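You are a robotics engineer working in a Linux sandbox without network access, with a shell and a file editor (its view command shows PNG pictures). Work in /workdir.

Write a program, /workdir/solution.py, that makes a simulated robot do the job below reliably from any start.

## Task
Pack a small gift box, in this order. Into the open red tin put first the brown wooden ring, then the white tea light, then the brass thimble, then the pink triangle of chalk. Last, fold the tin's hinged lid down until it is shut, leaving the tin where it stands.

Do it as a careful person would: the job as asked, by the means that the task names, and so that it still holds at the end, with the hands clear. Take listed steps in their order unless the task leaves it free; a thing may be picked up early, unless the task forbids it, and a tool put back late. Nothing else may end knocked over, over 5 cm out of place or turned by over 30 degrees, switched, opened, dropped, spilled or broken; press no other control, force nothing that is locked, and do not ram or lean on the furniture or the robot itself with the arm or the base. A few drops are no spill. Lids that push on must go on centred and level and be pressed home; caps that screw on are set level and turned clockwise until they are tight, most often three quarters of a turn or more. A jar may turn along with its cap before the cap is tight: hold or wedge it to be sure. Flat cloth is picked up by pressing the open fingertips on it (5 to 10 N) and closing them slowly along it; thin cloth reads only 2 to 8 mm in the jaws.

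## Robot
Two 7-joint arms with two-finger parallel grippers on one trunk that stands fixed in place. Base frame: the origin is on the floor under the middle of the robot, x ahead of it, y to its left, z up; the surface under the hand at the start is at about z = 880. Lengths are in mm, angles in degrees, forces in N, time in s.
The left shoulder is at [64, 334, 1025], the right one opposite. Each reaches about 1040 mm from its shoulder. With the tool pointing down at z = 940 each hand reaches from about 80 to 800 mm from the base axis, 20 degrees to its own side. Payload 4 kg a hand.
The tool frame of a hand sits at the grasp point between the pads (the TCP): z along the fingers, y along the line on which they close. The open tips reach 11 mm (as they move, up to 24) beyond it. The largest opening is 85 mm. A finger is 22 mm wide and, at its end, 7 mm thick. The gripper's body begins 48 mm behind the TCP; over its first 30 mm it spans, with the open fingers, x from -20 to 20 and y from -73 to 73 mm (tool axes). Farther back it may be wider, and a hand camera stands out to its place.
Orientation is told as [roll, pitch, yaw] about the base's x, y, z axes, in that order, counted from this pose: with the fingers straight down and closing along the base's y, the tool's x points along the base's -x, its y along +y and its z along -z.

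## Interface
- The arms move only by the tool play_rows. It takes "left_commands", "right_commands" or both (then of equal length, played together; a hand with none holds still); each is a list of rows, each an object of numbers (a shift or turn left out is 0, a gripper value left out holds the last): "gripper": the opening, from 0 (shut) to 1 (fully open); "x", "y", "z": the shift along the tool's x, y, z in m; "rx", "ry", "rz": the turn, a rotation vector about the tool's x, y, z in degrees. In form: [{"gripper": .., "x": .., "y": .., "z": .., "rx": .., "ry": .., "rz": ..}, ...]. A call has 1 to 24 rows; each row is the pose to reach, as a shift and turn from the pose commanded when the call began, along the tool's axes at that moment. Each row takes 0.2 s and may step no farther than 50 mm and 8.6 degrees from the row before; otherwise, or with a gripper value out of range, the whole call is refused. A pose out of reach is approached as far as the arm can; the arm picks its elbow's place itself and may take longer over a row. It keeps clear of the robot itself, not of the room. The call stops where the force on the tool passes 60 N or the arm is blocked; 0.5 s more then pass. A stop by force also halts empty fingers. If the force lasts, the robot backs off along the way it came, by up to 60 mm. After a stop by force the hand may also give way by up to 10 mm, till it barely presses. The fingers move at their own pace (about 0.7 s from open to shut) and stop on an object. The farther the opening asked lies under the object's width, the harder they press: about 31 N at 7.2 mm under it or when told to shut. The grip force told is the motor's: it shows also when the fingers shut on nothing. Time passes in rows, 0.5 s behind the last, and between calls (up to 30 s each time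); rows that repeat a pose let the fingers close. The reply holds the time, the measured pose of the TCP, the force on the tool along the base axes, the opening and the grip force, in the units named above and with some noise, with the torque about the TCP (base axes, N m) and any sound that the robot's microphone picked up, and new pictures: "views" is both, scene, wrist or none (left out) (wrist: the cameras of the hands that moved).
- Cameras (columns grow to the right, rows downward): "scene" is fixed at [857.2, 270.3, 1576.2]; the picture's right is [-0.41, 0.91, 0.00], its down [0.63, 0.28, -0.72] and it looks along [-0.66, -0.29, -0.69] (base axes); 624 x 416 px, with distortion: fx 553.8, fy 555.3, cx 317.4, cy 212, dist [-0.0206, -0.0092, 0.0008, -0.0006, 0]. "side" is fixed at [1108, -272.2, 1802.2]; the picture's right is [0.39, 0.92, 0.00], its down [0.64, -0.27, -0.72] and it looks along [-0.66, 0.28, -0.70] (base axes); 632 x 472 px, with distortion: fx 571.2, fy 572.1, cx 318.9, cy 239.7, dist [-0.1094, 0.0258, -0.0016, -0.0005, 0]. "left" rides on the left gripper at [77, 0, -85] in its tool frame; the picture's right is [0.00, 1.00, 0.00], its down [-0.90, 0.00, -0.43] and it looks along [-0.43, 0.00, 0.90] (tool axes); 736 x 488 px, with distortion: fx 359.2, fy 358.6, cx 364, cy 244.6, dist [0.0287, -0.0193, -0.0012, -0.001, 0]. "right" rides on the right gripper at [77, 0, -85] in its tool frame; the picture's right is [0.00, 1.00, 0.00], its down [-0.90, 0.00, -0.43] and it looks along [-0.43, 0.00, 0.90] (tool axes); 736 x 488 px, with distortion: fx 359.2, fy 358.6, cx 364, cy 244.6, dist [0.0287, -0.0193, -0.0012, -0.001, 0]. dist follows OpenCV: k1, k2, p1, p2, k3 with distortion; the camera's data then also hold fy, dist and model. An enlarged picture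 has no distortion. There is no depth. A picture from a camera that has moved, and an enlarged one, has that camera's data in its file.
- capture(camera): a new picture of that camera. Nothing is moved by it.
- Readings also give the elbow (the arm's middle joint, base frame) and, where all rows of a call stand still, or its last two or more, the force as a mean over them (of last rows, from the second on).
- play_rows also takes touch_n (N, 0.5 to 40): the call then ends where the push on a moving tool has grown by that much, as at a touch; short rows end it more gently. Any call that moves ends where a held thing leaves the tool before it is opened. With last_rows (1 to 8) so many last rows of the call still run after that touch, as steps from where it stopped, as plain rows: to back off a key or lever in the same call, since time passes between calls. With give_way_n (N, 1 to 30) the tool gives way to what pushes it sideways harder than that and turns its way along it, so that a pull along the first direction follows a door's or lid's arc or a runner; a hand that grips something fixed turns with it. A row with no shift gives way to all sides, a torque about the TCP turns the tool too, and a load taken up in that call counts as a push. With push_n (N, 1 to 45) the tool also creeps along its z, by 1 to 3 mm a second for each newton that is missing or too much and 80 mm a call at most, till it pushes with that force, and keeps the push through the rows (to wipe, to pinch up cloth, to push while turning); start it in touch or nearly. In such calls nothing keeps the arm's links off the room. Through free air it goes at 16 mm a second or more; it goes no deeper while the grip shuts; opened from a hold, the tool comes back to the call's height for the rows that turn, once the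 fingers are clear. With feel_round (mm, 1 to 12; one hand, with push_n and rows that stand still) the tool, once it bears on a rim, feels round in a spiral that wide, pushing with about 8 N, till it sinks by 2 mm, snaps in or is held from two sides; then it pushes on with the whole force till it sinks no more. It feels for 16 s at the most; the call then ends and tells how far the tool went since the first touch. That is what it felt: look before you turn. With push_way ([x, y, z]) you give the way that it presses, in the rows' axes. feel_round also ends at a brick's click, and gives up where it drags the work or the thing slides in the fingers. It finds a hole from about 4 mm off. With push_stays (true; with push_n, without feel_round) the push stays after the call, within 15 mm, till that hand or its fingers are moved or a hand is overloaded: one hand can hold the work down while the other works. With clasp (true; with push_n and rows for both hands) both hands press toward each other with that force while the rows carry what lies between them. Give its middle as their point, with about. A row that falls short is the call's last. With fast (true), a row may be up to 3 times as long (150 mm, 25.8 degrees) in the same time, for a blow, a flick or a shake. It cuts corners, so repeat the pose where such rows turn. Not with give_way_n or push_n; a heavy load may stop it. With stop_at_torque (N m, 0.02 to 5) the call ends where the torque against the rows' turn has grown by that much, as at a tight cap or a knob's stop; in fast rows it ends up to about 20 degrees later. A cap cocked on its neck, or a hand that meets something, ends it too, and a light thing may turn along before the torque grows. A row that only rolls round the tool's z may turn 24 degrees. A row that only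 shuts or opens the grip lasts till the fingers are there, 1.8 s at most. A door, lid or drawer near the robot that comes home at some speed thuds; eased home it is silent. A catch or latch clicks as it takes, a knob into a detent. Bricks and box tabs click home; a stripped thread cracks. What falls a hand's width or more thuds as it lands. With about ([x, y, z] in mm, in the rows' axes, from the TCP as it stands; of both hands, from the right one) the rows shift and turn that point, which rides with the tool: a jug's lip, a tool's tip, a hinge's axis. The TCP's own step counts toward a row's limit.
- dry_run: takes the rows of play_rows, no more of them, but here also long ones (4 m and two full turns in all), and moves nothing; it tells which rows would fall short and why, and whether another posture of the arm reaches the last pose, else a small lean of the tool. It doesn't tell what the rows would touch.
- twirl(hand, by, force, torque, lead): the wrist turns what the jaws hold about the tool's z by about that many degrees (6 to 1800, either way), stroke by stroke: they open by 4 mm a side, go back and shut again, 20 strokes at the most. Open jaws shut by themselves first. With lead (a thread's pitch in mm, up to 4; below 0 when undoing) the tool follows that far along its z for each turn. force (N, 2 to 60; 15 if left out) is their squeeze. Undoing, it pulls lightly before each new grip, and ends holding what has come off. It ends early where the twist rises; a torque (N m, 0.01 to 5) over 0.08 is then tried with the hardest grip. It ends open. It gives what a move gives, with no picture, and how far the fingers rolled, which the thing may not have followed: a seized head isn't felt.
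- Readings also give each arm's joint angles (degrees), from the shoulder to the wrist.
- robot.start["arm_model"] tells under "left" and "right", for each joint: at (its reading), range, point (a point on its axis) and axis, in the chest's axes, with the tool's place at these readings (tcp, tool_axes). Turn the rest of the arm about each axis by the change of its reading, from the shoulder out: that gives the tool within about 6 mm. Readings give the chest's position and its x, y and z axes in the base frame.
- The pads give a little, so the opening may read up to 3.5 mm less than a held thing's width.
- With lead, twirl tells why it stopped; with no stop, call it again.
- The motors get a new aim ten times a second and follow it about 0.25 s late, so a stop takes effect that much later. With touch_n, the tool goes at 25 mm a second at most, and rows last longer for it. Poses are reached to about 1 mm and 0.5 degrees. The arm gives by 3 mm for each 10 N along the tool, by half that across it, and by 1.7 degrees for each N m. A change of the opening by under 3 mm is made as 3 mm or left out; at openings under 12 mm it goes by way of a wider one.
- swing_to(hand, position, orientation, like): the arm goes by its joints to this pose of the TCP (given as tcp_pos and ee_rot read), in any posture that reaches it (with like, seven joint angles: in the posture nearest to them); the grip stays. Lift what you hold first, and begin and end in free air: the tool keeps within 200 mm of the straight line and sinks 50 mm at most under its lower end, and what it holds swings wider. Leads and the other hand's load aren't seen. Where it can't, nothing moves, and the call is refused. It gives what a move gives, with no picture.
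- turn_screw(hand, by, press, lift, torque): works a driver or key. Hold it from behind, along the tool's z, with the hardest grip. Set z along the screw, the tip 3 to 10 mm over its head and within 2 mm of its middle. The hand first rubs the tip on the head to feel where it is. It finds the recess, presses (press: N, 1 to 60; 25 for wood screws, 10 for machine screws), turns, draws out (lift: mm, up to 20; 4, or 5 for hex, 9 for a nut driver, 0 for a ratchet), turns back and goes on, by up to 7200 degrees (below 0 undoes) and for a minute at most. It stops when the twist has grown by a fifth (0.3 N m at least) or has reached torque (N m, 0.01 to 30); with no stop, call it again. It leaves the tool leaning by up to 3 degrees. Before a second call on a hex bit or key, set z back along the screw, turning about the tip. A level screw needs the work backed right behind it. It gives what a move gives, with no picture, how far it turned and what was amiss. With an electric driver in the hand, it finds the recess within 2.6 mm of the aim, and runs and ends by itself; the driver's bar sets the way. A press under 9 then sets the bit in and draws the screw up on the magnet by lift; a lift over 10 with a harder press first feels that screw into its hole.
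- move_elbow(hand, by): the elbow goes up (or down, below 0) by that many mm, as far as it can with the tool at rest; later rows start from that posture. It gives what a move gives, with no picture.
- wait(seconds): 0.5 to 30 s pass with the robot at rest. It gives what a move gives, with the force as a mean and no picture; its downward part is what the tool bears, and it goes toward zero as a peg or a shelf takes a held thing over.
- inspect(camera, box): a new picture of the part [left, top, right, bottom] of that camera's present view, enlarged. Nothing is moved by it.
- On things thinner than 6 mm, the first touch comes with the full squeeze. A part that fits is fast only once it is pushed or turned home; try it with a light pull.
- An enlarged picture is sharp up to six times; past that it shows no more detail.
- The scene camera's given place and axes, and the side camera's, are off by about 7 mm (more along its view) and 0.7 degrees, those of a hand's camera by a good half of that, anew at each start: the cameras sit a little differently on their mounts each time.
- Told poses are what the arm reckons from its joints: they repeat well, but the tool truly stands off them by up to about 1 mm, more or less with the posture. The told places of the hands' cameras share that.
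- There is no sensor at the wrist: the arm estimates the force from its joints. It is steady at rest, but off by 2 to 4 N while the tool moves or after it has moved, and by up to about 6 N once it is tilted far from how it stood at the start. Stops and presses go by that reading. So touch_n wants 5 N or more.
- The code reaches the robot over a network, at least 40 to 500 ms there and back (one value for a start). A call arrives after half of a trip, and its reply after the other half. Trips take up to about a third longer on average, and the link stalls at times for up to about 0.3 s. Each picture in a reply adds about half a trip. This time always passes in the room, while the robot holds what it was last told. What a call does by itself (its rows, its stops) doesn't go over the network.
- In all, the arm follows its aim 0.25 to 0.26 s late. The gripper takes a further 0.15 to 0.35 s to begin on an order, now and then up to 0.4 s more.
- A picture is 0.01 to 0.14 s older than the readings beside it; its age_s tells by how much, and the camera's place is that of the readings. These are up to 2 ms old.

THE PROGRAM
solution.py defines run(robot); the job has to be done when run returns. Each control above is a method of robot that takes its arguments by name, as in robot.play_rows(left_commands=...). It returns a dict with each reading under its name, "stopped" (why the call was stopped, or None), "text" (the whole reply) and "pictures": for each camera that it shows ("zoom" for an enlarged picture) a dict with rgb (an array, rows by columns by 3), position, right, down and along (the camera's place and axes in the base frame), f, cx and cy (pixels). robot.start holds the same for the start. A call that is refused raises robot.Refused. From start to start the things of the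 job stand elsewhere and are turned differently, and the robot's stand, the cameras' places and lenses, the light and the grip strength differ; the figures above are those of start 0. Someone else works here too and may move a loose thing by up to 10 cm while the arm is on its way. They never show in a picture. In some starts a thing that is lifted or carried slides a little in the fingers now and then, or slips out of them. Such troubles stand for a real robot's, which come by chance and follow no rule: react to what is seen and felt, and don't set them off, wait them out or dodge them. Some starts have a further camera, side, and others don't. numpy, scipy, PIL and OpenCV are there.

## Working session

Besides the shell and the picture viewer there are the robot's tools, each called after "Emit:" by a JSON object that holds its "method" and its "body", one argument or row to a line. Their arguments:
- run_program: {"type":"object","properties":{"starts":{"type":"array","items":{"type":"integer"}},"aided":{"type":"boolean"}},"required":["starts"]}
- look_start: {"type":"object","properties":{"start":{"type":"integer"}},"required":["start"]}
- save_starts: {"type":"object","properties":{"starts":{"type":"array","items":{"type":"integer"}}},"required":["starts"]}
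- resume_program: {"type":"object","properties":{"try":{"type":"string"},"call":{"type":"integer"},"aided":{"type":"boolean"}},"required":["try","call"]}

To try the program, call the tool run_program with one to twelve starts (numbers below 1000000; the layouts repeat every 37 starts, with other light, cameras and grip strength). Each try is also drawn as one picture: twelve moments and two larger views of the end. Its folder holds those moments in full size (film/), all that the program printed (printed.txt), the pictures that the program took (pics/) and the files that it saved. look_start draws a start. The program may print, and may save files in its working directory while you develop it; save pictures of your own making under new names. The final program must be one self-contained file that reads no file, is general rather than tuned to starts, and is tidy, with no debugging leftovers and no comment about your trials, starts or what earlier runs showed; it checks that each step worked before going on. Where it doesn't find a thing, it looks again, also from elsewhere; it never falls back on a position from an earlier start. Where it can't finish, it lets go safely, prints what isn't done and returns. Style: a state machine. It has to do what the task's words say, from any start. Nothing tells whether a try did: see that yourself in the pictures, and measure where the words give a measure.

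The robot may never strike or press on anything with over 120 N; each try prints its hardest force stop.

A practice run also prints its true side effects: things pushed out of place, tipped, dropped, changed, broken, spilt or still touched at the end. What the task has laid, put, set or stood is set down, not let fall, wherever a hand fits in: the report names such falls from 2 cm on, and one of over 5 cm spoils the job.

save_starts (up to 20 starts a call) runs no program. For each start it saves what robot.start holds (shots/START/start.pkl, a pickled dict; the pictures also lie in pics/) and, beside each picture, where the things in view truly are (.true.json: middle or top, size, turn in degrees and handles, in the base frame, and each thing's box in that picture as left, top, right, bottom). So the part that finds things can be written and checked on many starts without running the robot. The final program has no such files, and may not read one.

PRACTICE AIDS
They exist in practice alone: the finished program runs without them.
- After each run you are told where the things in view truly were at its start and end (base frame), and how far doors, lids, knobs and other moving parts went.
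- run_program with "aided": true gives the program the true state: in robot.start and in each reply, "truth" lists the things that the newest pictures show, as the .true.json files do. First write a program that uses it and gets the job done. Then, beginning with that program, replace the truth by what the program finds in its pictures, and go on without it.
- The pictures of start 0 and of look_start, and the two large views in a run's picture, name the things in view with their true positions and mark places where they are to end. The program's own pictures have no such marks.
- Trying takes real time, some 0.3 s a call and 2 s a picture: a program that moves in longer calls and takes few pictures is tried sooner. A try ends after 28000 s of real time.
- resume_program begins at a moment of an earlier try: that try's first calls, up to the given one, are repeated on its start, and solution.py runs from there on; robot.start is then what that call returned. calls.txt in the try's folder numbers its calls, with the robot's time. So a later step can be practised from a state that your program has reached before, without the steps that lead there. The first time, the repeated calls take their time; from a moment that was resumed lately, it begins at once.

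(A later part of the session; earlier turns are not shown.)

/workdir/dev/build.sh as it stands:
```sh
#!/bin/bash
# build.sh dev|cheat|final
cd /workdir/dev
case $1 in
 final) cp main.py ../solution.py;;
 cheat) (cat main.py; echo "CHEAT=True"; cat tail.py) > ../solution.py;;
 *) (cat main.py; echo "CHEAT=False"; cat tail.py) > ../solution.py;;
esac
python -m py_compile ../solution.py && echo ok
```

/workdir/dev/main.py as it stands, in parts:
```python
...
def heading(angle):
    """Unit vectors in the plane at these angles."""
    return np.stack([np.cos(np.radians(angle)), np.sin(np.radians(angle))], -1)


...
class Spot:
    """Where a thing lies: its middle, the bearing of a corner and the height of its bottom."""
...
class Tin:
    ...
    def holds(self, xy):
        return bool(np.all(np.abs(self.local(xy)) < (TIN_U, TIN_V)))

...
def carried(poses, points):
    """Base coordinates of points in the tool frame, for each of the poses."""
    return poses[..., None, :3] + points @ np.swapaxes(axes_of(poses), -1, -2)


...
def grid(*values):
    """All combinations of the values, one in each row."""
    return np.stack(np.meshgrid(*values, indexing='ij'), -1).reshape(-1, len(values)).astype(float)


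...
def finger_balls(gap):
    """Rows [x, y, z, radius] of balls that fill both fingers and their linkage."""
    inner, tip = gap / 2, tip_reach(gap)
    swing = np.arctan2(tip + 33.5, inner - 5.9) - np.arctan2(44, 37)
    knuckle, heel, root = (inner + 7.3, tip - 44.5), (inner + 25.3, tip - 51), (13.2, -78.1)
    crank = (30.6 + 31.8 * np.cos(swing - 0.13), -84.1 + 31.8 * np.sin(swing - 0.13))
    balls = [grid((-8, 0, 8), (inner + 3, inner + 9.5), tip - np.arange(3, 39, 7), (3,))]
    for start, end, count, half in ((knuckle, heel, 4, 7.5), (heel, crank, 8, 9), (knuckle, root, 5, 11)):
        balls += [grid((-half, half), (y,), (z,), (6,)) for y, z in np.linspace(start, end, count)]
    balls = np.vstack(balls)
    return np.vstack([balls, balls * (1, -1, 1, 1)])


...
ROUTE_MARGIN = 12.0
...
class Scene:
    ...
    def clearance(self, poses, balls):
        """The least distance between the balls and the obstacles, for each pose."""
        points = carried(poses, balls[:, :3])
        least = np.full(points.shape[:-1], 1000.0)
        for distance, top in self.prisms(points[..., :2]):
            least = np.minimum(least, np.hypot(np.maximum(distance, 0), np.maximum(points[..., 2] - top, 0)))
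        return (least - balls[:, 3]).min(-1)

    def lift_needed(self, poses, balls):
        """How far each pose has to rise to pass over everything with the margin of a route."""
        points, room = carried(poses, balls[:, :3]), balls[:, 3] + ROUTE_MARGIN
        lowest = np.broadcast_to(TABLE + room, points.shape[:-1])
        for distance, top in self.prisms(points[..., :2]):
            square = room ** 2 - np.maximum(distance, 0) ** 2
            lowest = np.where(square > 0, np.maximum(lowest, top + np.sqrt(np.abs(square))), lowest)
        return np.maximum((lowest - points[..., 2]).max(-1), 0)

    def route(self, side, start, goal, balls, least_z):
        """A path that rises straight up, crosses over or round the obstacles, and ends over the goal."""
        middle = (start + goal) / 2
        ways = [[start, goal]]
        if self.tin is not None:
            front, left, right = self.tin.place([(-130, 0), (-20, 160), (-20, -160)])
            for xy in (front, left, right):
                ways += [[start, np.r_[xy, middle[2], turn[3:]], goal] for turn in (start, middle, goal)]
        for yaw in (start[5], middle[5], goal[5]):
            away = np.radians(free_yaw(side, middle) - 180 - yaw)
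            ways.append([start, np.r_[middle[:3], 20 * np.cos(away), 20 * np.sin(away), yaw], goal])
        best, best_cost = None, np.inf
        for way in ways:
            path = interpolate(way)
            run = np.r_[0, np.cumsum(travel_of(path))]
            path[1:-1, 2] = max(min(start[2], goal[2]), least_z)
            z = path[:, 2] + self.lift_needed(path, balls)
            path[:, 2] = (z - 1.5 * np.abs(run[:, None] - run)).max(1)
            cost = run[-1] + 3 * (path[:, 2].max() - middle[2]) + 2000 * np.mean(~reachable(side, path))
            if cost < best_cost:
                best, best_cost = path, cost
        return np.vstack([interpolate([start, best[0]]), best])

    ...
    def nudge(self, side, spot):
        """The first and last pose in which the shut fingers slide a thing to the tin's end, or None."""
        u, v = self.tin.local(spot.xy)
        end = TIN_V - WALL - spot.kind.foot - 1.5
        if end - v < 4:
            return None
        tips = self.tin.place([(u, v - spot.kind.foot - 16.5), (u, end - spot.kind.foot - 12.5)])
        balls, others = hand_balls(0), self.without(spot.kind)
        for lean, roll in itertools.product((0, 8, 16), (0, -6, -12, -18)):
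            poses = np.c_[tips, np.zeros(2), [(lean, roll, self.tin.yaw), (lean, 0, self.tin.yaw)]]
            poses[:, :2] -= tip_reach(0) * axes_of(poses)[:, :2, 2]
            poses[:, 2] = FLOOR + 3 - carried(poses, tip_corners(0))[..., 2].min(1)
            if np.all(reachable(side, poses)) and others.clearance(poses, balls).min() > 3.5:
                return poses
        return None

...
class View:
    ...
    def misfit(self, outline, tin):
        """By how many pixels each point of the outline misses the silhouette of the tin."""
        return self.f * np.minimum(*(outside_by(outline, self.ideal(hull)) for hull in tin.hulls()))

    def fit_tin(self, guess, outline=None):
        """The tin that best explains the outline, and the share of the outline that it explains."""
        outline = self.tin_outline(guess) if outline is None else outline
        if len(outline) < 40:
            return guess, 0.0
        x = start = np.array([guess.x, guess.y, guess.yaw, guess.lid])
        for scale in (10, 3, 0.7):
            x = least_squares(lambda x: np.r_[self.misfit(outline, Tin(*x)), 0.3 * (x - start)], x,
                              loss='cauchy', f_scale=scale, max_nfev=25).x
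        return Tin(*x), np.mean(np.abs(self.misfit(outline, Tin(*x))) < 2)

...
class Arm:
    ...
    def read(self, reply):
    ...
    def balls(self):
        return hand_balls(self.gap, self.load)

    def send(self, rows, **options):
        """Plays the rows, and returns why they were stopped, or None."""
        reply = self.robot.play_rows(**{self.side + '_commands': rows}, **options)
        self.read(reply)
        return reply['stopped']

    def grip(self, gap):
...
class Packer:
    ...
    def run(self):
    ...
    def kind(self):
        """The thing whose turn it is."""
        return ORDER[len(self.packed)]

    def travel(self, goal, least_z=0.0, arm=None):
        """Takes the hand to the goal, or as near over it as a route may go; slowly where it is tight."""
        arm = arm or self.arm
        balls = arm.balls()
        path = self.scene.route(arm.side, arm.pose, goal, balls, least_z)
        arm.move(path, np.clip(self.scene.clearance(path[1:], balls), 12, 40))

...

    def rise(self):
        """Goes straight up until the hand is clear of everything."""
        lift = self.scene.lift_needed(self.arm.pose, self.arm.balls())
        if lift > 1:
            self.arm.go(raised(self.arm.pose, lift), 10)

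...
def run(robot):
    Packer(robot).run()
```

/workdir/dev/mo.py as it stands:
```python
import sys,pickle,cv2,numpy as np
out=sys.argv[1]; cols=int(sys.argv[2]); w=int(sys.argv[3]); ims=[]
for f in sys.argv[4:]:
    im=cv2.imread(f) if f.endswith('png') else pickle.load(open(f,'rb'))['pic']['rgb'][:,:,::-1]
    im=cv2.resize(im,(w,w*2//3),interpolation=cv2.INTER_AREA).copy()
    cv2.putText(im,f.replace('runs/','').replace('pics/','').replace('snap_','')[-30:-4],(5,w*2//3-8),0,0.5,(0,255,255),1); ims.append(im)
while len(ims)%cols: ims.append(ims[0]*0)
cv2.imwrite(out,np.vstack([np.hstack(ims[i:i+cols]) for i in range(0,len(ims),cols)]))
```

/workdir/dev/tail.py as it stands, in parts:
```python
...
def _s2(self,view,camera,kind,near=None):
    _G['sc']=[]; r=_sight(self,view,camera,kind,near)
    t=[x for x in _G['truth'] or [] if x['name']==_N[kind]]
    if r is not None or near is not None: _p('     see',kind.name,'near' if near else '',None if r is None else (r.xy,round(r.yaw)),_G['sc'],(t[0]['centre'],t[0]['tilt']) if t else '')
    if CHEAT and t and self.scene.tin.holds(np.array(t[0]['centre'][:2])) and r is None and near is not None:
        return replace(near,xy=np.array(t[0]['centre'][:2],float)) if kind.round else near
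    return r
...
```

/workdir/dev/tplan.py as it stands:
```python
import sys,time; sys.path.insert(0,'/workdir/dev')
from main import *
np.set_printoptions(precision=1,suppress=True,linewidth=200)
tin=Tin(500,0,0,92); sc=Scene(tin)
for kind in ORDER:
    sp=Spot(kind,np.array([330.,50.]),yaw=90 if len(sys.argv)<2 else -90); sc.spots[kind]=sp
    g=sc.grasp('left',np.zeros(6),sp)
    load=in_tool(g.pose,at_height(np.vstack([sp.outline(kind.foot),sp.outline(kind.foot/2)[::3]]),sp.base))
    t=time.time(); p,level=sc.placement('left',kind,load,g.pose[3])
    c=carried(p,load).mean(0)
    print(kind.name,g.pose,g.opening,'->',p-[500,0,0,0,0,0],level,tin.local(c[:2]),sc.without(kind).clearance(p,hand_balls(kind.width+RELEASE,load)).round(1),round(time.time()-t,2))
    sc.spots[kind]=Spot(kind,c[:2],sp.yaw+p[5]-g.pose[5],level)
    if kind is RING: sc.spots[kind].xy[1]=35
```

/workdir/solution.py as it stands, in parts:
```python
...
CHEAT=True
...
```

```bash
cd /workdir && ls runs/008_start0 | head -20 && grep -v '^ *[0-9.]* *pic' runs/008_start0/log.txt | cut -c1-210 | head -130
```

```text
calls.txt
film
film.png
log.txt
pics
printed.txt
s000_find_tin_left.pkl
s001_calibrate_left.pkl
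s002_calibrate_left.pkl
s003_calibrate_left.pkl
s004_calibrate_left.pkl
s005_approach_left.pkl
s006_grasp_left.pkl
s007_carry_left.pkl
s008_check_packed_left.pkl
s009_make_room_left.pkl
s010_approach_left.pkl
s011_approach_left.pkl
s012_grasp_left.pkl
s013_carry_left.pkl
   0.0 PREPARE 0 tin None
   2.9    r 11  [228.4, -450.2, 1209.6] [0.1, 0.0, -60.1] F [1.6, 0.0, -0.4] gap 85.3 0.0 j [  3 -16  24  88   7 106 142]  
   2.9 FIND_TIN 0 tin None
   5.4    l 5  [330.0, 31.2, 1210.8] [-0.1, -5.0, 0.1] F [0.9, 0.5, -2.0] gap 85.3 0.0 j [ 58  11  10  64   2 102 132]  
   5.4      see brown wooden ring  (array([343.4,  24.1]), 0) [0.78] ([346.0, 26.0, 885.0], 0)
   5.4      see white tea light  (array([464.4, 139.1]), 0) [0.86, 0.42, 0.41] ([467.0, 144.0, 887.0], 0)
   5.4      see brass thimble  (array([386.9, 198.1]), 0) [0.58] ([389.0, 203.0, 890.0], 0)
   5.4      see pink chalk  (array([318.4, -71.4]), 40) [0.85, 0.42, 0.39] ([327.0, -65.0, 883.0], 0)
   5.4 CALIBRATE 0 tin [494.9  -4.4  -0.6  89.8]
  10.6    l 3  [386.4, -5.0, 1205.1] [0.1, -19.7, -0.3] F [0.6, 0.4, -2.5] gap 85.3 0.1 j [ 63  13   9  66  14  90 128]  
  13.5    l 5  [485.1, -4.9, 1100.9] [0.0, -10.4, 0.2] F [1.5, 0.9, -1.1] gap 85.3 0.0 j [ 48  26  11  64   2  82 141]  
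  18.4    l 15  [494.8, -23.8, 1099.9] [0.0, -9.9, 89.9] F [1.6, 1.1, -2.0] gap 85.3 0.1 j [ 51  44  28  33 -11 111  57]  
  21.0    l 6  [534.3, 26.4, 1097.5] [15.0, -0.3, 120.2] F [1.0, 2.3, -1.7] gap 85.3 0.1 j [ 32  46  23  31 -30 115  36]  
  21.0      see brown wooden ring near None [0.15] ([346.0, 26.0, 885.0], 0)
  21.0      see white tea light near (array([466.4, 144.6]), 0) [0.88] ([467.0, 144.0, 887.0], 0)
  21.0      see brass thimble near (array([387.4, 203.1]), 0) [0.58] ([389.0, 203.0, 890.0], 0)
  21.0      see pink chalk near None [0.0] ([327.0, -65.0, 883.0], 0)
  21.0      see brown wooden ring near None [0.0] ([346.0, 26.0, 885.0], 0)
  21.0      see white tea light near (array([466.4, 144.6]), 0) [0.9] ([467.0, 144.0, 887.0], 0)
  21.0      see brass thimble near None [0.01] ([389.0, 203.0, 890.0], 0)
  21.0      see pink chalk near None [0.0] ([327.0, -65.0, 883.0], 0)
  21.0      see brown wooden ring near None [0.43] ([346.0, 26.0, 885.0], 0)
  21.0      see white tea light near (array([467.4, 144.6]), 0) [0.9] ([467.0, 144.0, 887.0], 0)
  21.0      see brass thimble near None [0.35] ([389.0, 203.0, 890.0], 0)
  21.0      see pink chalk near (array([321.4, -70.4]), 40) [0.88] ([327.0, -65.0, 883.0], 0)
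  21.0      see brown wooden ring near None [0.54] ([346.0, 26.0, 885.0], 0)
  21.0      see white tea light near (array([467.4, 144.6]), 0) [0.9] ([467.0, 144.0, 887.0], 0)
  21.0      see brass thimble near None [0.4] ([389.0, 203.0, 890.0], 0)
  21.0      see pink chalk near (array([321.4, -69.9]), 40) [0.86] ([327.0, -65.0, 883.0], 0)
  21.0 CHOOSE 0 tin [500.2   0.6   0.   92. ]
  21.0 APPROACH 0 tin [500.2   0.6   0.   92. ]
  23.8    l 1  [534.1, 26.1, 1097.3] [15.0, -0.3, 120.1] F [0.9, 2.2, -1.6] gap 62.4 0.0 j [ 32  46  23  31 -29 115  36]  
  29.0    l 22  [446.4, 25.2, 962.2] [8.1, -0.1, 68.9] F [0.7, 2.0, -1.8] gap 62.4 0.1 j [ 47  35  18  76 -12  79  83]  
  32.5    l 14  [342.7, 23.6, 943.6] [-0.3, 0.1, 10.2] F [1.2, 0.9, -1.4] gap 62.4 0.1 j [ 49  21   3 101  -2  58 124]  
  32.5      see brown wooden ring near (array([345.4,  26.1]), 0) [0.76] ([346.0, 26.0, 885.0], 0)
  32.5      see brown wooden ring near (array([345.4,  26.1]), 0) [0.76] ([346.0, 26.0, 885.0], 0)
  32.5      see white tea light near None [0.01] ([467.0, 144.0, 887.0], 0)
  32.5      see white tea light  (array([422.7, 247.1]), 0) [0.55, 0.27] ([467.0, 144.0, 887.0], 0)
  32.5      see brass thimble near (array([388.4, 204.1]), 0) [0.57] ([389.0, 203.0, 890.0], 0)
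  32.5      see pink chalk near (array([321.4, -70.4]), 40) [0.87] ([327.0, -65.0, 883.0], 0)
  32.5 GRASP 0 tin [500.2   0.6   0.   92. ]
  34.0    l 1  [345.8, 25.8, 943.9] [0.3, -0.4, 10.1] F [1.0, 0.6, -0.4] gap 62.4 0.0 j [ 50  21   4 101  -1  58 124]  
  36.4    l 8 {'touch_n': 6.0} [345.3, 26.1, 909.7] [0.2, 0.2, 9.6] F [1.7, 1.1, -0.9] gap 62.4 0.1 j [ 50  24   4 104  -2  53 126]  
  39.2    l 9 {'touch_n': 6.0} [345.7, 25.8, 898.1] [-0.2, 0.0, 10.1] F [1.3, 2.1, -1.0] gap 62.4 0.7 j [ 50  24   4 105  -2  50 126] stopped in row 9 (left hand): the force on the tool changed by as much as wa
  40.5    l 2  [344.7, 26.6, 903.4] [-0.3, 0.0, 10.1] F [1.1, 1.9, -2.9] gap 62.4 0.0 j [ 50  24   4 105  -2  51 126]  
  40.5      see brown wooden ring near (array([345.4,  25.6]), 0) [0.61] ([346.0, 26.0, 885.0], 0)
  42.8    l 1  [344.8, 26.6, 903.5] [-0.3, 0.0, 10.1] F [1.1, 1.9, -2.9] gap 47.6 30.1 j [ 50  24   4 105  -2  51 126]  
  44.2    l 3  [345.4, 26.0, 926.1] [0.1, 0.1, 10.1] F [0.8, 0.7, -2.3] gap 47.6 30.2 j [ 50  22   4 102  -2  56 125]  
  44.2 CARRY 0 tin [500.2   0.6   0.   92. ]
  47.3    l 11  [485.8, 8.1, 978.8] [7.9, -0.1, -0.1] F [-0.4, 2.6, -2.4] gap 47.6 30.0 j [ 43  37   5  67   4  81 140]  
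  47.3      fit [500.6   0.2   0.1 183.8] 0.67
  47.3 SET_DOWN 0 tin [500.2   0.6   0.   92. ]
  51.1    l 13 {'touch_n': 6.0} [485.6, 9.5, 922.5] [8.3, 0.0, -0.1] F [-0.6, 1.6, -1.6] gap 47.6 30.2 j [ 42  40   4  72   4  73 139]  
  53.7    l 9 {'touch_n': 6.0} [485.7, 9.2, 910.3] [8.1, 0.0, 0.0] F [-0.5, 1.5, 0.5] gap 47.6 29.8 j [ 43  40   5  74   3  71 140] stopped in row 9 (left hand): the force on the tool changed by as much as was 
  55.0    l 1  [485.4, 8.3, 910.4] [8.1, 0.0, 0.0] F [-0.7, 1.6, -1.0] gap 52.5 0.0 j [ 43  40   5  74   3  71 140]  
  57.8    l 10  [485.6, 8.8, 984.0] [8.0, 0.0, 0.0] F [-0.5, 1.9, -1.9] gap 52.5 0.1 j [ 42  37   4  66   4  82 140]  
  57.8 CHECK_PACKED 0 tin [500.2   0.6   0.   92. ]
  62.2    l 18  [478.2, 60.1, 1012.0] [0.3, 9.9, 105.4] F [1.6, 0.6, -1.0] gap 52.5 0.1 j [ 44  23  24  86 -19  68  59]  
  62.2      fit [500.2   0.1   0.1  92.1] 0.86
  62.2      see brown wooden ring near None [0.08] ([486.0, 10.0, 889.0], 0)
  62.2      see white tea light near None [0.16] ([467.0, 144.0, 887.0], 0)
  62.2      see white tea light  (array([466.7, 144.6]), 0) [0.91, 0.2, 0.23] ([467.0, 144.0, 887.0], 0)
  62.2      see brass thimble near None [0.46] ([389.0, 203.0, 890.0], 0)
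  62.2      see pink chalk near (array([320.4, -70.4]), 40) [0.88] ([327.0, -65.0, 883.0], 0)
  62.2 MAKE_ROOM 1 tin [500.2   0.1   0.1  92.1]
  64.8    l 1  [478.2, 59.7, 1012.0] [0.3, 10.1, 105.2] F [1.8, 1.5, -2.2] gap 0.0 23.4 j [ 44  23  24  86 -19  68  59]  
  69.2    l 18  [486.5, -27.7, 979.0] [-5.8, 0.0, 0.0] F [0.4, 3.4, -0.7] gap 0.0 22.7 j [ 37  34  -1  72  -4  70 144]  
  72.5    l 13 {'touch_n': 6.0} [486.4, -28.1, 924.0] [-6.2, -0.2, 0.0] F [0.9, -0.2, -1.0] gap 0.0 23.2 j [ 37  36   0  78  -5  61 145]  
  74.7    l 7 {'touch_n': 6.0} [485.9, -27.8, 910.9] [-5.7, 0.0, 0.0] F [0.7, 1.3, -1.0] gap 0.0 23.1 j [ 37  37   0  79  -5  60 145]  
  77.7    l 11 {'touch_n': 6.0} [485.6, 0.8, 911.5] [-0.1, -0.2, 0.3] F [1.1, 0.5, 1.8] gap 0.0 23.1 j [ 38  37   2  79  -1  64 143]  
  78.8    l 2  [486.1, -3.0, 911.4] [-0.3, 0.2, 0.3] F [-0.6, 2.5, 2.2] gap 0.0 23.6 j [ 38  38   1  78  -1  64 143]  
  81.0    l 7  [485.8, -3.5, 978.3] [-0.3, 0.2, 0.3] F [1.1, 1.7, -3.4] gap 0.0 23.5 j [ 39  34   2  71  -2  74 143]  
  84.8    l 15  [495.0, 60.9, 1013.1] [-0.1, 9.6, 89.9] F [1.7, -0.2, -1.2] gap 0.0 23.4 j [ 40  26  22  80 -19  72  75]  
  84.8      fit [500.3   0.2   0.1  92.1] 0.78
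  84.8 CHOOSE 1 tin [500.3   0.2   0.1  92.1]
  84.8 APPROACH 1 tin [500.3   0.2   0.1  92.1]
  86.9    l 1  [495.0, 60.9, 1013.2] [0.0, 9.7, 89.9] F [1.9, 0.1, -0.9] gap 54.1 0.0 j [ 40  26  22  80 -19  72  75]  
  91.8    l 20  [461.0, 143.1, 946.8] [0.0, -13.9, 9.9] F [1.2, 0.8, -2.7] gap 54.1 0.0 j [ 38  17   8 108   9  45 134]  
  91.8      see white tea light near (array([467.2, 143.6]), 0) [0.89] ([467.0, 144.0, 887.0], 0)
  91.8      see white tea light near (array([467.2, 143.6]), 0) [0.89] ([467.0, 144.0, 887.0], 0)
  91.8      see brass thimble near (array([387.9, 203.1]), 0) [0.62] ([389.0, 203.0, 890.0], 0)
  91.8      see pink chalk near None [0.0] ([327.0, -65.0, 883.0], 0)
  91.8 APPROACH 1 tin [500.3   0.2   0.1  92.1]
  93.6    l 2  [462.9, 143.9, 947.8] [0.0, -13.9, -0.1] F [2.0, 0.7, -1.7] gap 54.1 0.0 j [ 34  16   5 109   8  43 146]  
  93.6      see white tea light near (array([467.2, 144.1]), 0) [0.89] ([467.0, 144.0, 887.0], 0)
  93.6      see white tea light near (array([467.2, 144.1]), 0) [0.89] ([467.0, 144.0, 887.0], 0)
  93.6      see brass thimble near (array([387.9, 203.6]), 0) [0.65] ([389.0, 203.0, 890.0], 0)
  93.6      see pink chalk near None [0.0] ([327.0, -65.0, 883.0], 0)
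  93.6 GRASP 1 tin [500.3   0.2   0.1  92.1]
  95.1    l 1  [461.2, 144.2, 947.5] [0.1, -13.9, 0.0] F [1.6, 1.2, -1.7] gap 54.1 0.1 j [ 34  16   5 109   8  43 146]  
  97.5    l 8 {'touch_n': 6.0} [461.5, 143.6, 914.3] [-0.2, -14.5, 0.1] F [0.9, 0.9, -0.2] gap 54.1 0.0 j [ 36  19   8 113   7  36 146]  
 100.3    l 9 {'touch_n': 6.0} [462.1, 143.7, 901.8] [0.1, -13.8, 0.0] F [1.6, 0.5, -0.6] gap 54.1 0.4 j [ 35  21   7 113   7  35 146] stopped in row 9 (left hand): the force on the tool changed by as much as w
 101.4    l 2  [461.5, 144.8, 907.3] [0.0, -13.9, 0.0] F [1.3, 0.5, -3.1] gap 54.1 0.1 j [ 35  20   7 113   7  36 146]  
 101.4      see white tea light near (array([468.2, 144.1]), 0) [0.84] ([467.0, 144.0, 887.0], 0)
 104.2    l 1  [461.4, 144.9, 907.2] [0.1, -13.9, 0.0] F [1.3, 0.5, -2.8] gap 36.9 18.4 j [ 35  20   7 113   7  36 146]  
 105.7    l 3  [461.6, 143.5, 929.4] [-0.4, -14.0, 0.1] F [1.5, 2.3, -2.7] gap 36.9 18.9 j [ 34  18   6 111   7  39 147]  
 105.7 CARRY 1 tin [500.3   0.2   0.1  92.1]
 110.3    l 18  [513.8, -21.5, 1066.8] [-16.8, -19.2, -4.2] F [2.5, 0.8, -3.3] gap 36.9 18.3 j [ 33  19  -3  85  -5  51 154]  
 110.3      fit [499.7   0.6  -0.   91.9] 0.96
 110.3 SET_DOWN 1 tin [500.3   0.2   0.1  92.1]
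 115.9    l 22 {'touch_n': 6.0} [513.5, -21.9, 971.4] [-16.8, -19.2, -4.2] F [0.7, 1.1, -1.1] gap 36.9 18.2 j [ 33  24  -3  96  -6  35 156]  
 118.6    l 10 {'touch_n': 6.0} [512.9, -21.0, 927.0] [-16.8, -19.2, -4.2] F [2.5, 1.5, 0.2] gap 36.9 18.1 j [ 32  28  -4 100  -6  28 157]  
 121.5    l 9 {'touch_n': 6.0} [513.9, -21.8, 914.6] [-17.3, -19.4, -4.1] F [1.6, 1.8, 0.6] gap 36.9 18.3 j [ 31  29  -5 101  -6  25 157] stopped in row 9 (left hand): the force on the tool changed by as much a
 123.0    l 1  [513.9, -21.8, 914.6] [-17.3, -19.4, -4.1] F [1.8, 1.6, 0.0] gap 43.7 0.2 j [ 31  29  -5 101  -6  25 157]  
 125.8    l 10  [513.9, -22.0, 987.9] [-17.3, -19.5, -4.1] F [1.0, 1.4, -0.5] gap 43.7 0.0 j [ 31  23  -6  95  -5  37 155]  
 125.8 CHECK_PACKED 1 tin [500.3   0.2   0.1  92.1]
 130.6    l 20  [479.2, 59.1, 1013.1] [0.0, 10.0, 104.9] F [1.1, 1.2, -1.6] gap 43.7 0.0 j [ 44  23  23  86 -18  68  58]  
 130.6      fit [500.5   0.    0.1  92.1] 0.67
 130.6      see brown wooden ring near None [0.02] ([488.0, 30.0, 889.0], 0)
 130.6      see white tea light near None [0.06] ([522.0, -30.0, 891.0], 0)
 130.6      see brass thimble near None [0.47] ([389.0, 203.0, 890.0], 0)
 130.6      see pink chalk near (array([320.9, -70.4]), 40) [0.89] ([327.0, -65.0, 883.0], 0)
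 130.6 CHOOSE 2 tin [500.5   0.    0.1  92.1]
 130.6 APPROACH 2 tin [500.5   0.    0.1  92.1]
 132.6    l 1  [479.2, 59.2, 1012.6] [0.0, 9.9, 104.8] F [0.9, 1.6, -1.6] gap 34.3 0.1 j [ 44  23  23  86 -18  68  58]  
 137.8    l 21  [379.6, 201.6, 950.9] [-0.2, -19.7, 10.0] F [-0.2, -0.5, -1.7] gap 34.3 0.0 j [ 41   3   8 128  22  37 121]  
 137.8      see brass thimble near (array([386.9, 203.1]), 0) [0.55] ([389.0, 203.0, 890.0], 0)
 137.8      see brass thimble near (array([386.9, 203.1]), 0) [0.56] ([389.0, 203.0, 890.0], 0)
 137.8      see pink chalk near None [0.0] ([327.0, -65.0, 883.0], 0)
 137.8 GRASP 2 tin [500.5   0.    0.1  92.1]
 140.6    l 8 {'touch_n': 6.0} [378.6, 202.3, 917.3] [0.0, -20.1, 10.1] F [1.3, -0.4, 0.7] gap 34.3 0.1 j [ 42   7   8 132  27  30 114]  
 143.3    l 9 {'touch_n': 6.0} [378.5, 202.0, 905.3] [0.1, -20.1, 10.0] F [0.1, 1.7, 0.7] gap 34.3 0.0 j [ 46   8  14 133  27  26 114] stopped in row 9 (left hand): the force on the tool changed by as much as w
 144.5    l 2  [378.5, 202.0, 910.0] [0.0, -20.1, 10.1] F [0.2, 1.3, -1.8] gap 34.3 0.0 j [ 46   8  13 132  26  28 114]  
 144.5      see brass thimble near None [0.37] ([389.0, 203.0, 890.0], 0)
 144.5 RECOVER 2 tin [500.5   0.    0.1  92.1]
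 146.4    l 3  [378.4, 201.6, 931.2] [0.0, -20.2, 10.0] F [-0.1, 1.3, -2.2] gap 34.3 0.1 j [ 46   5  12 130  24  32 117]  
 146.4 CHOOSE 2 tin [500.5   0.    0.1  92.1]
 146.4 APPROACH 2 tin [500.5   0.    0.1  92.1]
 147.5    l 1  [378.8, 201.8, 950.6] [-0.2, -19.6, 10.1] F [1.5, 1.6, -2.5] gap 34.3 0.1 j [ 45   3  12 128  21  37 121]  
 147.5      see brass thimble near (array([387.4, 203.1]), 0) [0.57] ([389.0, 203.0, 890.0], 0)
```

View /workdir/runs/008_start0/film.png

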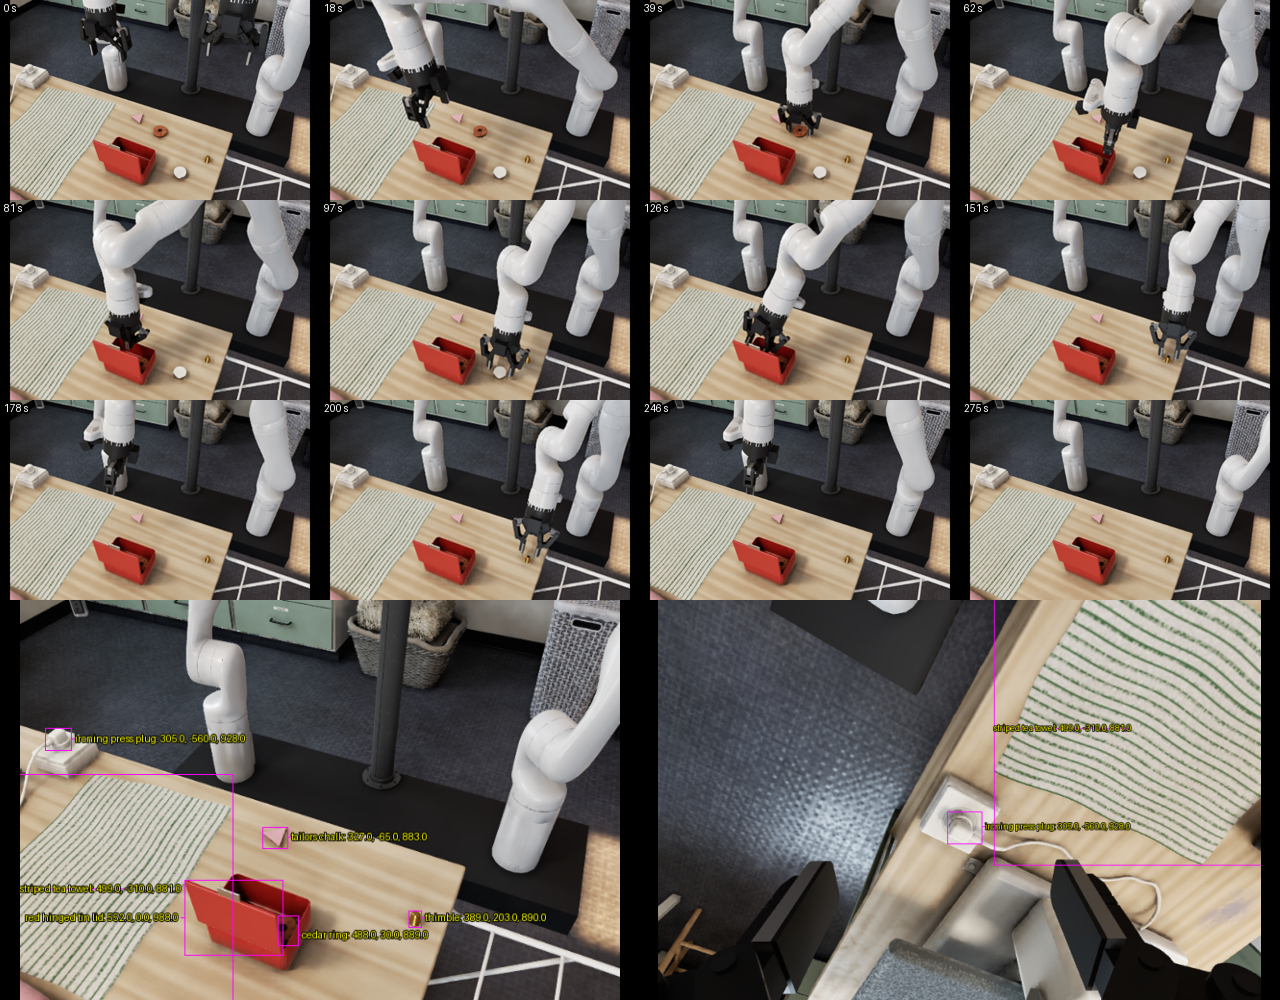

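```bash
cd /workdir && R=runs/008_start0; python dev/mo.py dev/m1.png 3 640 $R/s006* $R/s007* $R/s008* $R/s009* $R/s012* $R/s013* $R/s014* $R/s015* $R/s016*
```

```text
(no output)
```

View /workdir/dev/m1.png

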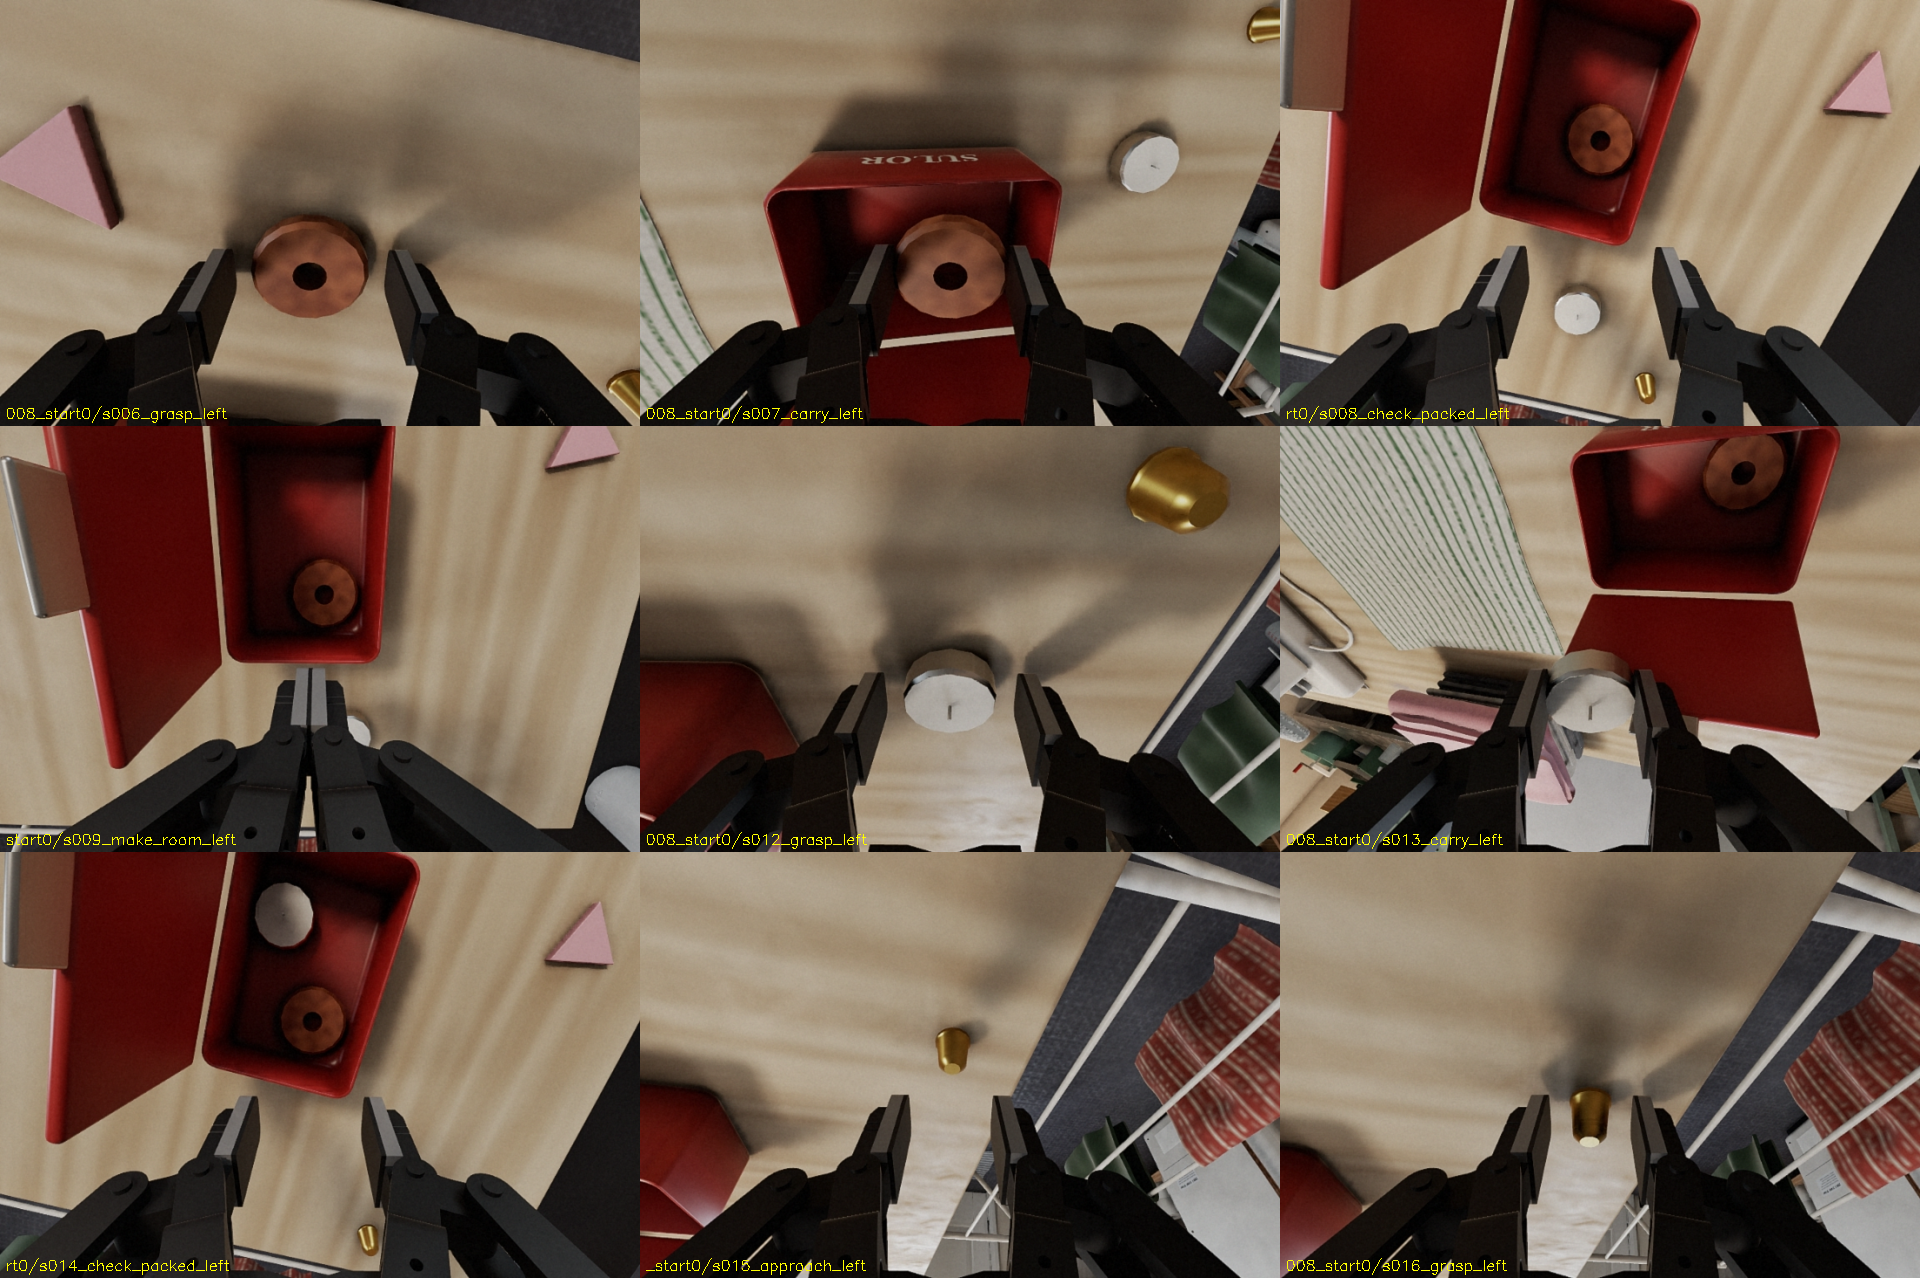

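```bash
cd /workdir/dev && python - <<'E'
s=open('main.py').read()
def rep(a,b,n=1):
    global s
    assert s.count(a)>=1,a
    s=s.replace(a,b)
rep('''    balls = [grid((-8, 0, 8), (inner + 3, inner + 9.5), tip - np.arange(3, 39, 7), (3,))]
''','''    balls = [grid((-7.5, 0, 7.5), (inner + 3.5,), tip - np.arange(3, 39, 7), (3.5,)),      # pad
             grid((-8, 0, 8), (inner + 9.5,), tip - np.arange(11, 40, 7), (3,))]             # its backing
''')
rep('''    def lift_needed(self, poses, balls):
        """How far each pose has to rise to pass over everything with the margin of a route."""
        points, room = carried(poses, balls[:, :3]), balls[:, 3] + ROUTE_MARGIN
''','''    def lift_needed(self, poses, balls, margin=ROUTE_MARGIN):
        """How far each pose has to rise to pass over everything with the margin (one, or one each)."""
        points, room = carried(poses, balls[:, :3]), np.add.outer(margin, balls[:, 3])
''')
rep('''            z = path[:, 2] + self.lift_needed(path, balls)
''','''            margin = np.minimum(at_start + run / 4, at_goal + (run[-1] - run) / 4)
            z = path[:, 2] + self.lift_needed(path, balls, np.minimum(margin, ROUTE_MARGIN))
''')
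rep('''        best, best_cost = None, np.inf
''','''        at_start, at_goal = np.maximum(self.clearance(np.array([start, goal]), balls) - 0.5, 2)
        best, best_cost = None, np.inf
''')
rep("np.clip(self.scene.clearance(path[1:], balls), 12, 40)","np.clip(self.scene.clearance(path[1:], balls), 6, 40)")
rep("(u, v - spot.kind.foot - 16.5), (u, end - spot.kind.foot - 12.5)","(u, v - spot.kind.foot - 12), (u, end - spot.kind.foot - 6.5)")
rep("np.r_[self.misfit(outline, Tin(*x)), 0.3 * (x - start)], x,\n                              loss='cauchy', f_scale=scale, max_nfev=25).x",
    "np.r_[self.misfit(outline, Tin(*x)), 0.3 * (x - start)], x,\n                              bounds=(start - (150, 150, 60, 25), start + (150, 150, 60, 25)),\n                              loss='cauchy', f_scale=scale, max_nfev=25).x")
rep('''        lift = self.scene.lift_needed(self.arm.pose, self.arm.balls())
        if lift > 1:''','''        lift = self.scene.lift_needed(self.arm.pose, self.arm.balls(), margin)
        if lift > 1:''')
rep("    def rise(self):","    def rise(self, margin=ROUTE_MARGIN):")
open('main.py','w').write(s)
t=open('tail.py').read()
a=t.index("    if CHEAT and t"); b=t.index("    return r\nPacker.sighting")
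t=t[:a]+'''    if CHEAT and t and r is None:
        yaw=t[0]['yaw']+90; xy=np.array(t[0]['centre'][:2],float)-(0 if kind.round else 6.7*heading(yaw))
        if (near is None and self.scene.tin.holds(xy)) or (near is not None and np.linalg.norm(near.xy-xy)<12):
            return Spot(kind,xy,yaw,round(t[0]['foot_top_z'][0]))
'''+t[b:]
open('tail.py','w').write(t)
E
sed -i 's/sc.spots\[kind\].xy\[1\]=35/sc.spots[kind].xy[1]=36.5/' tplan.py; python tplan.py; python tplan.py x | tail -1; ./build.sh cheat
```

```text
brown wooden ring [330.   50.  903.7   0.    0.    0. ] 62.5 -> [-14.5   8.2 910.8   0.    8.    0. ] 884.0 [-14.5  11.5] 3.8 0.01
white tea light [324.6  50.  907.4  14.    0.    0. ] 53.5 -> [ 10.2 -18.6 915.3  20.  -16.    0. ] 884.0 [ 18.5 -26. ] 4.6 0.01
brass thimble [321.8  50.  910.2  20.    0.    0. ] 34.0 -> [ 19.3  21.7 915.5  20.   12.    0. ] 884.0 [27.5 28. ] 4.1 0.01
pink chalk [330.   56.5 903.5   0.    0.    0. ] 54.5 -> [-16.  -23.8 912.7   0.  -16.    0. ] 884.0 [-16.  -36.5] 1.8 0.27
pink chalk [330.   43.5 903.5   0.    0.    0. ] 54.5 -> [-18.5 -18.5 913.2   6.  -12.    0. ] 884.0 [-16. -17.] 0.5 0.25
ok
```

Emit:
{"method": "run_program", "body": {
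  "starts": [0,1,3,14],
  "aided": true
}}

```text
start 0: the program ran to its end; ended at 234 s after 115 calls; force stops 0; side effects: none; picture: runs/009_start0/film.png
truly, at the start (base frame, mm): cedar ring middle [346.0, 26.0, 885.0], turned 47.0 degrees; red hinged tin top [500.0, 0.0, 884.0], turned -90.0 degrees; tea light middle [467.0, 144.0, 887.0], turned 13.0 degrees; thimble middle [389.0, 203.0, 890.0], turned -153.0 degrees; tailors chalk middle [327.0, -65.0, 883.0], turned -50.0 degrees; red hinged tin lid middle [551.0, 0.0, 988.0], turned to 92.0 degrees (shut 0.0, open 105.0); red hinged tin middle [500.0, 0.0, 910.0], turned -90.0 degrees; striped tea towel middle [499.0, -310.0, 881.0], its own corners [[719.0, -446.0, 881.0], [691.0, -146.0, 881.0], [289.0, -180.0, 881.0], [318.0, -480.0, 881.0]], 100% lying open
truly, at the end (base frame, mm): cedar ring middle [483.0, 36.0, 889.0], turned 53.0 degrees; tea light middle [516.0, -25.0, 891.0], turned -21.0 degrees; thimble middle [530.0, 27.0, 894.0], turned 168.0 degrees; tailors chalk middle [489.0, 36.0, 897.0], turned -61.0 degrees; red hinged tin lid middle [499.0, 0.0, 943.0], turned to -0.0 degrees (shut 0.0, open 105.0); ironing press plug middle [305.0, -560.0, 928.0], turned 90.0 degrees; striped tea towel middle [499.0, -310.0, 881.0], its own corners [[719.0, -446.0, 881.0], [691.0, -146.0, 881.0], [289.0, -180.0, 881.0], [318.0, -480.0, 881.0]], 100% lying open
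truly, parts that move: red hinged tin lid turns from 0 (shut) to 105 (open) degrees: 92 at the start, -0 to 92 on the way, -0 at the end
All four things are in the tin, and its lid is shut.

start 1: the program ran to its end; ended at 249 s after 119 calls; force stops 0; side effects: none; picture: runs/009_start1/film.png
truly, at the start (base frame, mm): cedar ring middle [237.0, -154.0, 885.0], turned -141.0 degrees; red hinged tin top [450.0, -50.0, 884.0], turned -90.0 degrees; tea light middle [552.0, -46.0, 887.0], turned 120.0 degrees; thimble middle [335.0, -153.0, 890.0], turned 105.0 degrees; tailors chalk middle [364.0, 40.0, 883.0], turned 157.0 degrees; red hinged tin lid middle [501.0, -50.0, 988.0], turned to 92.0 degrees (shut 0.0, open 105.0); striped tea towel middle [450.0, -360.0, 881.0], its own corners [[670.0, -496.0, 881.0], [641.0, -196.0, 881.0], [239.0, -230.0, 881.0], [268.0, -530.0, 881.0]], 100% lying open; red hinged tin middle [450.0, -50.0, 910.0], turned -90.0 degrees; folded hand towel middle [788.0, -327.0, 966.0], its own corners [[709.0, -438.0, 985.0], [685.0, -427.0, 978.0], [881.0, -430.0, 963.0], [863.0, -435.0, 971.0]], 19% lying open
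truly, at the end (base frame, mm): cedar ring middle [433.0, -9.0, 889.0], turned -147.0 degrees; tea light middle [467.0, -72.0, 891.0], turned -107.0 degrees; thimble middle [479.0, -20.0, 894.0], turned 35.0 degrees; tailors chalk middle [428.0, -10.0, 897.0], turned 60.0 degrees; red hinged tin lid middle [449.0, -47.0, 943.0], turned to -0.0 degrees (shut 0.0, open 105.0); ironing press plug middle [255.0, -610.0, 928.0], turned 90.0 degrees; striped tea towel middle [450.0, -360.0, 881.0], its own corners [[670.0, -496.0, 881.0], [641.0, -196.0, 881.0], [239.0, -230.0, 881.0], [268.0, -530.0, 881.0]], 100% lying open; ironing press cord middle [497.0, -600.0, 895.0]
truly, parts that move: red hinged tin lid turns from 0 (shut) to 105 (open) degrees: 92 at the start, -0 to 92 on the way, -0 at the end
All four things are in the tin, and its lid is shut.

start 3: the program ran to its end; ended at 246 s after 125 calls; force stops 0; side effects: none; picture: runs/009_start3/film.png
truly, at the start (base frame, mm): cedar ring middle [338.0, -142.0, 885.0], turned -119.0 degrees; red hinged tin top [550.0, -100.0, 884.0], turned -90.0 degrees; tea light middle [571.0, 106.0, 887.0], turned -122.0 degrees; thimble middle [335.0, -220.0, 890.0], turned 129.0 degrees; tailors chalk middle [356.0, 84.0, 883.0], turned 100.0 degrees; red hinged tin lid middle [601.0, -100.0, 988.0], turned to 92.0 degrees (shut 0.0, open 105.0); red hinged tin middle [550.0, -100.0, 910.0], turned -90.0 degrees; striped tea towel middle [550.0, -410.0, 881.0], its own corners [[770.0, -546.0, 881.0], [741.0, -246.0, 881.0], [339.0, -280.0, 881.0], [368.0, -580.0, 881.0]], 100% lying open
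truly, at the end (base frame, mm): cedar ring middle [535.0, -61.0, 889.0], turned -127.0 degrees; red hinged tin top [550.0, -99.0, 884.0], turned -91.0 degrees; tea light middle [566.0, -124.0, 891.0], turned -125.0 degrees; thimble middle [580.0, -72.0, 894.0], turned 127.0 degrees; tailors chalk middle [530.0, -63.0, 897.0], turned 61.0 degrees; red hinged tin lid middle [549.0, -99.0, 943.0], turned to -0.0 degrees (shut 0.0, open 105.0); ironing press plug middle [355.0, -660.0, 928.0], turned 90.0 degrees
truly, parts that move: red hinged tin lid turns from 0 (shut) to 105 (open) degrees: 92 at the start, -0 to 92 on the way, -0 at the end
GRASP: a finger came down on something by the pink chalk
All four things are in the tin, and its lid is shut.

start 14: the program ran to its end; ended at 239 s after 120 calls; force stops 0; side effects: none; picture: runs/009_start14/film.png
truly, at the start (base frame, mm): cedar ring middle [284.0, 133.0, 885.0], turned -128.0 degrees; red hinged tin top [450.0, 0.0, 884.0], turned -90.0 degrees; tea light middle [469.0, 196.0, 887.0], turned -167.0 degrees; thimble middle [373.0, 175.0, 890.0], turned -70.0 degrees; tailors chalk middle [538.0, 71.0, 883.0], turned 175.0 degrees; red hinged tin lid middle [501.0, 0.0, 988.0], turned to 92.0 degrees (shut 0.0, open 105.0); red hinged tin middle [450.0, 0.0, 910.0], turned -90.0 degrees; striped tea towel middle [449.0, -310.0, 881.0], its own corners [[669.0, -446.0, 881.0], [641.0, -146.0, 881.0], [239.0, -180.0, 881.0], [268.0, -480.0, 881.0]], 100% lying open
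truly, at the end (base frame, mm): cedar ring middle [434.0, 37.0, 889.0], turned -131.0 degrees; red hinged tin top [450.0, 0.0, 884.0], turned -90.0 degrees; tea light middle [469.0, -24.0, 891.0], turned -164.0 degrees; thimble middle [478.0, 28.0, 894.0], turned -82.0 degrees; tailors chalk middle [436.0, -27.0, 887.0], turned -1.0 degrees; red hinged tin lid middle [449.0, 0.0, 943.0], turned to -0.0 degrees (shut 0.0, open 105.0); ironing press plug middle [255.0, -560.0, 928.0], turned 90.0 degrees; striped tea towel middle [449.0, -310.0, 881.0], its own corners [[669.0, -446.0, 881.0], [641.0, -146.0, 881.0], [239.0, -180.0, 881.0], [268.0, -480.0, 881.0]], 100% lying open; ironing press cord middle [497.0, -550.0, 895.0]
truly, parts that move: red hinged tin lid turns from 0 (shut) to 105 (open) degrees: 92 at the start, -0 to 92 on the way, -0 at the end
All four things are in the tin, and its lid is shut.
```

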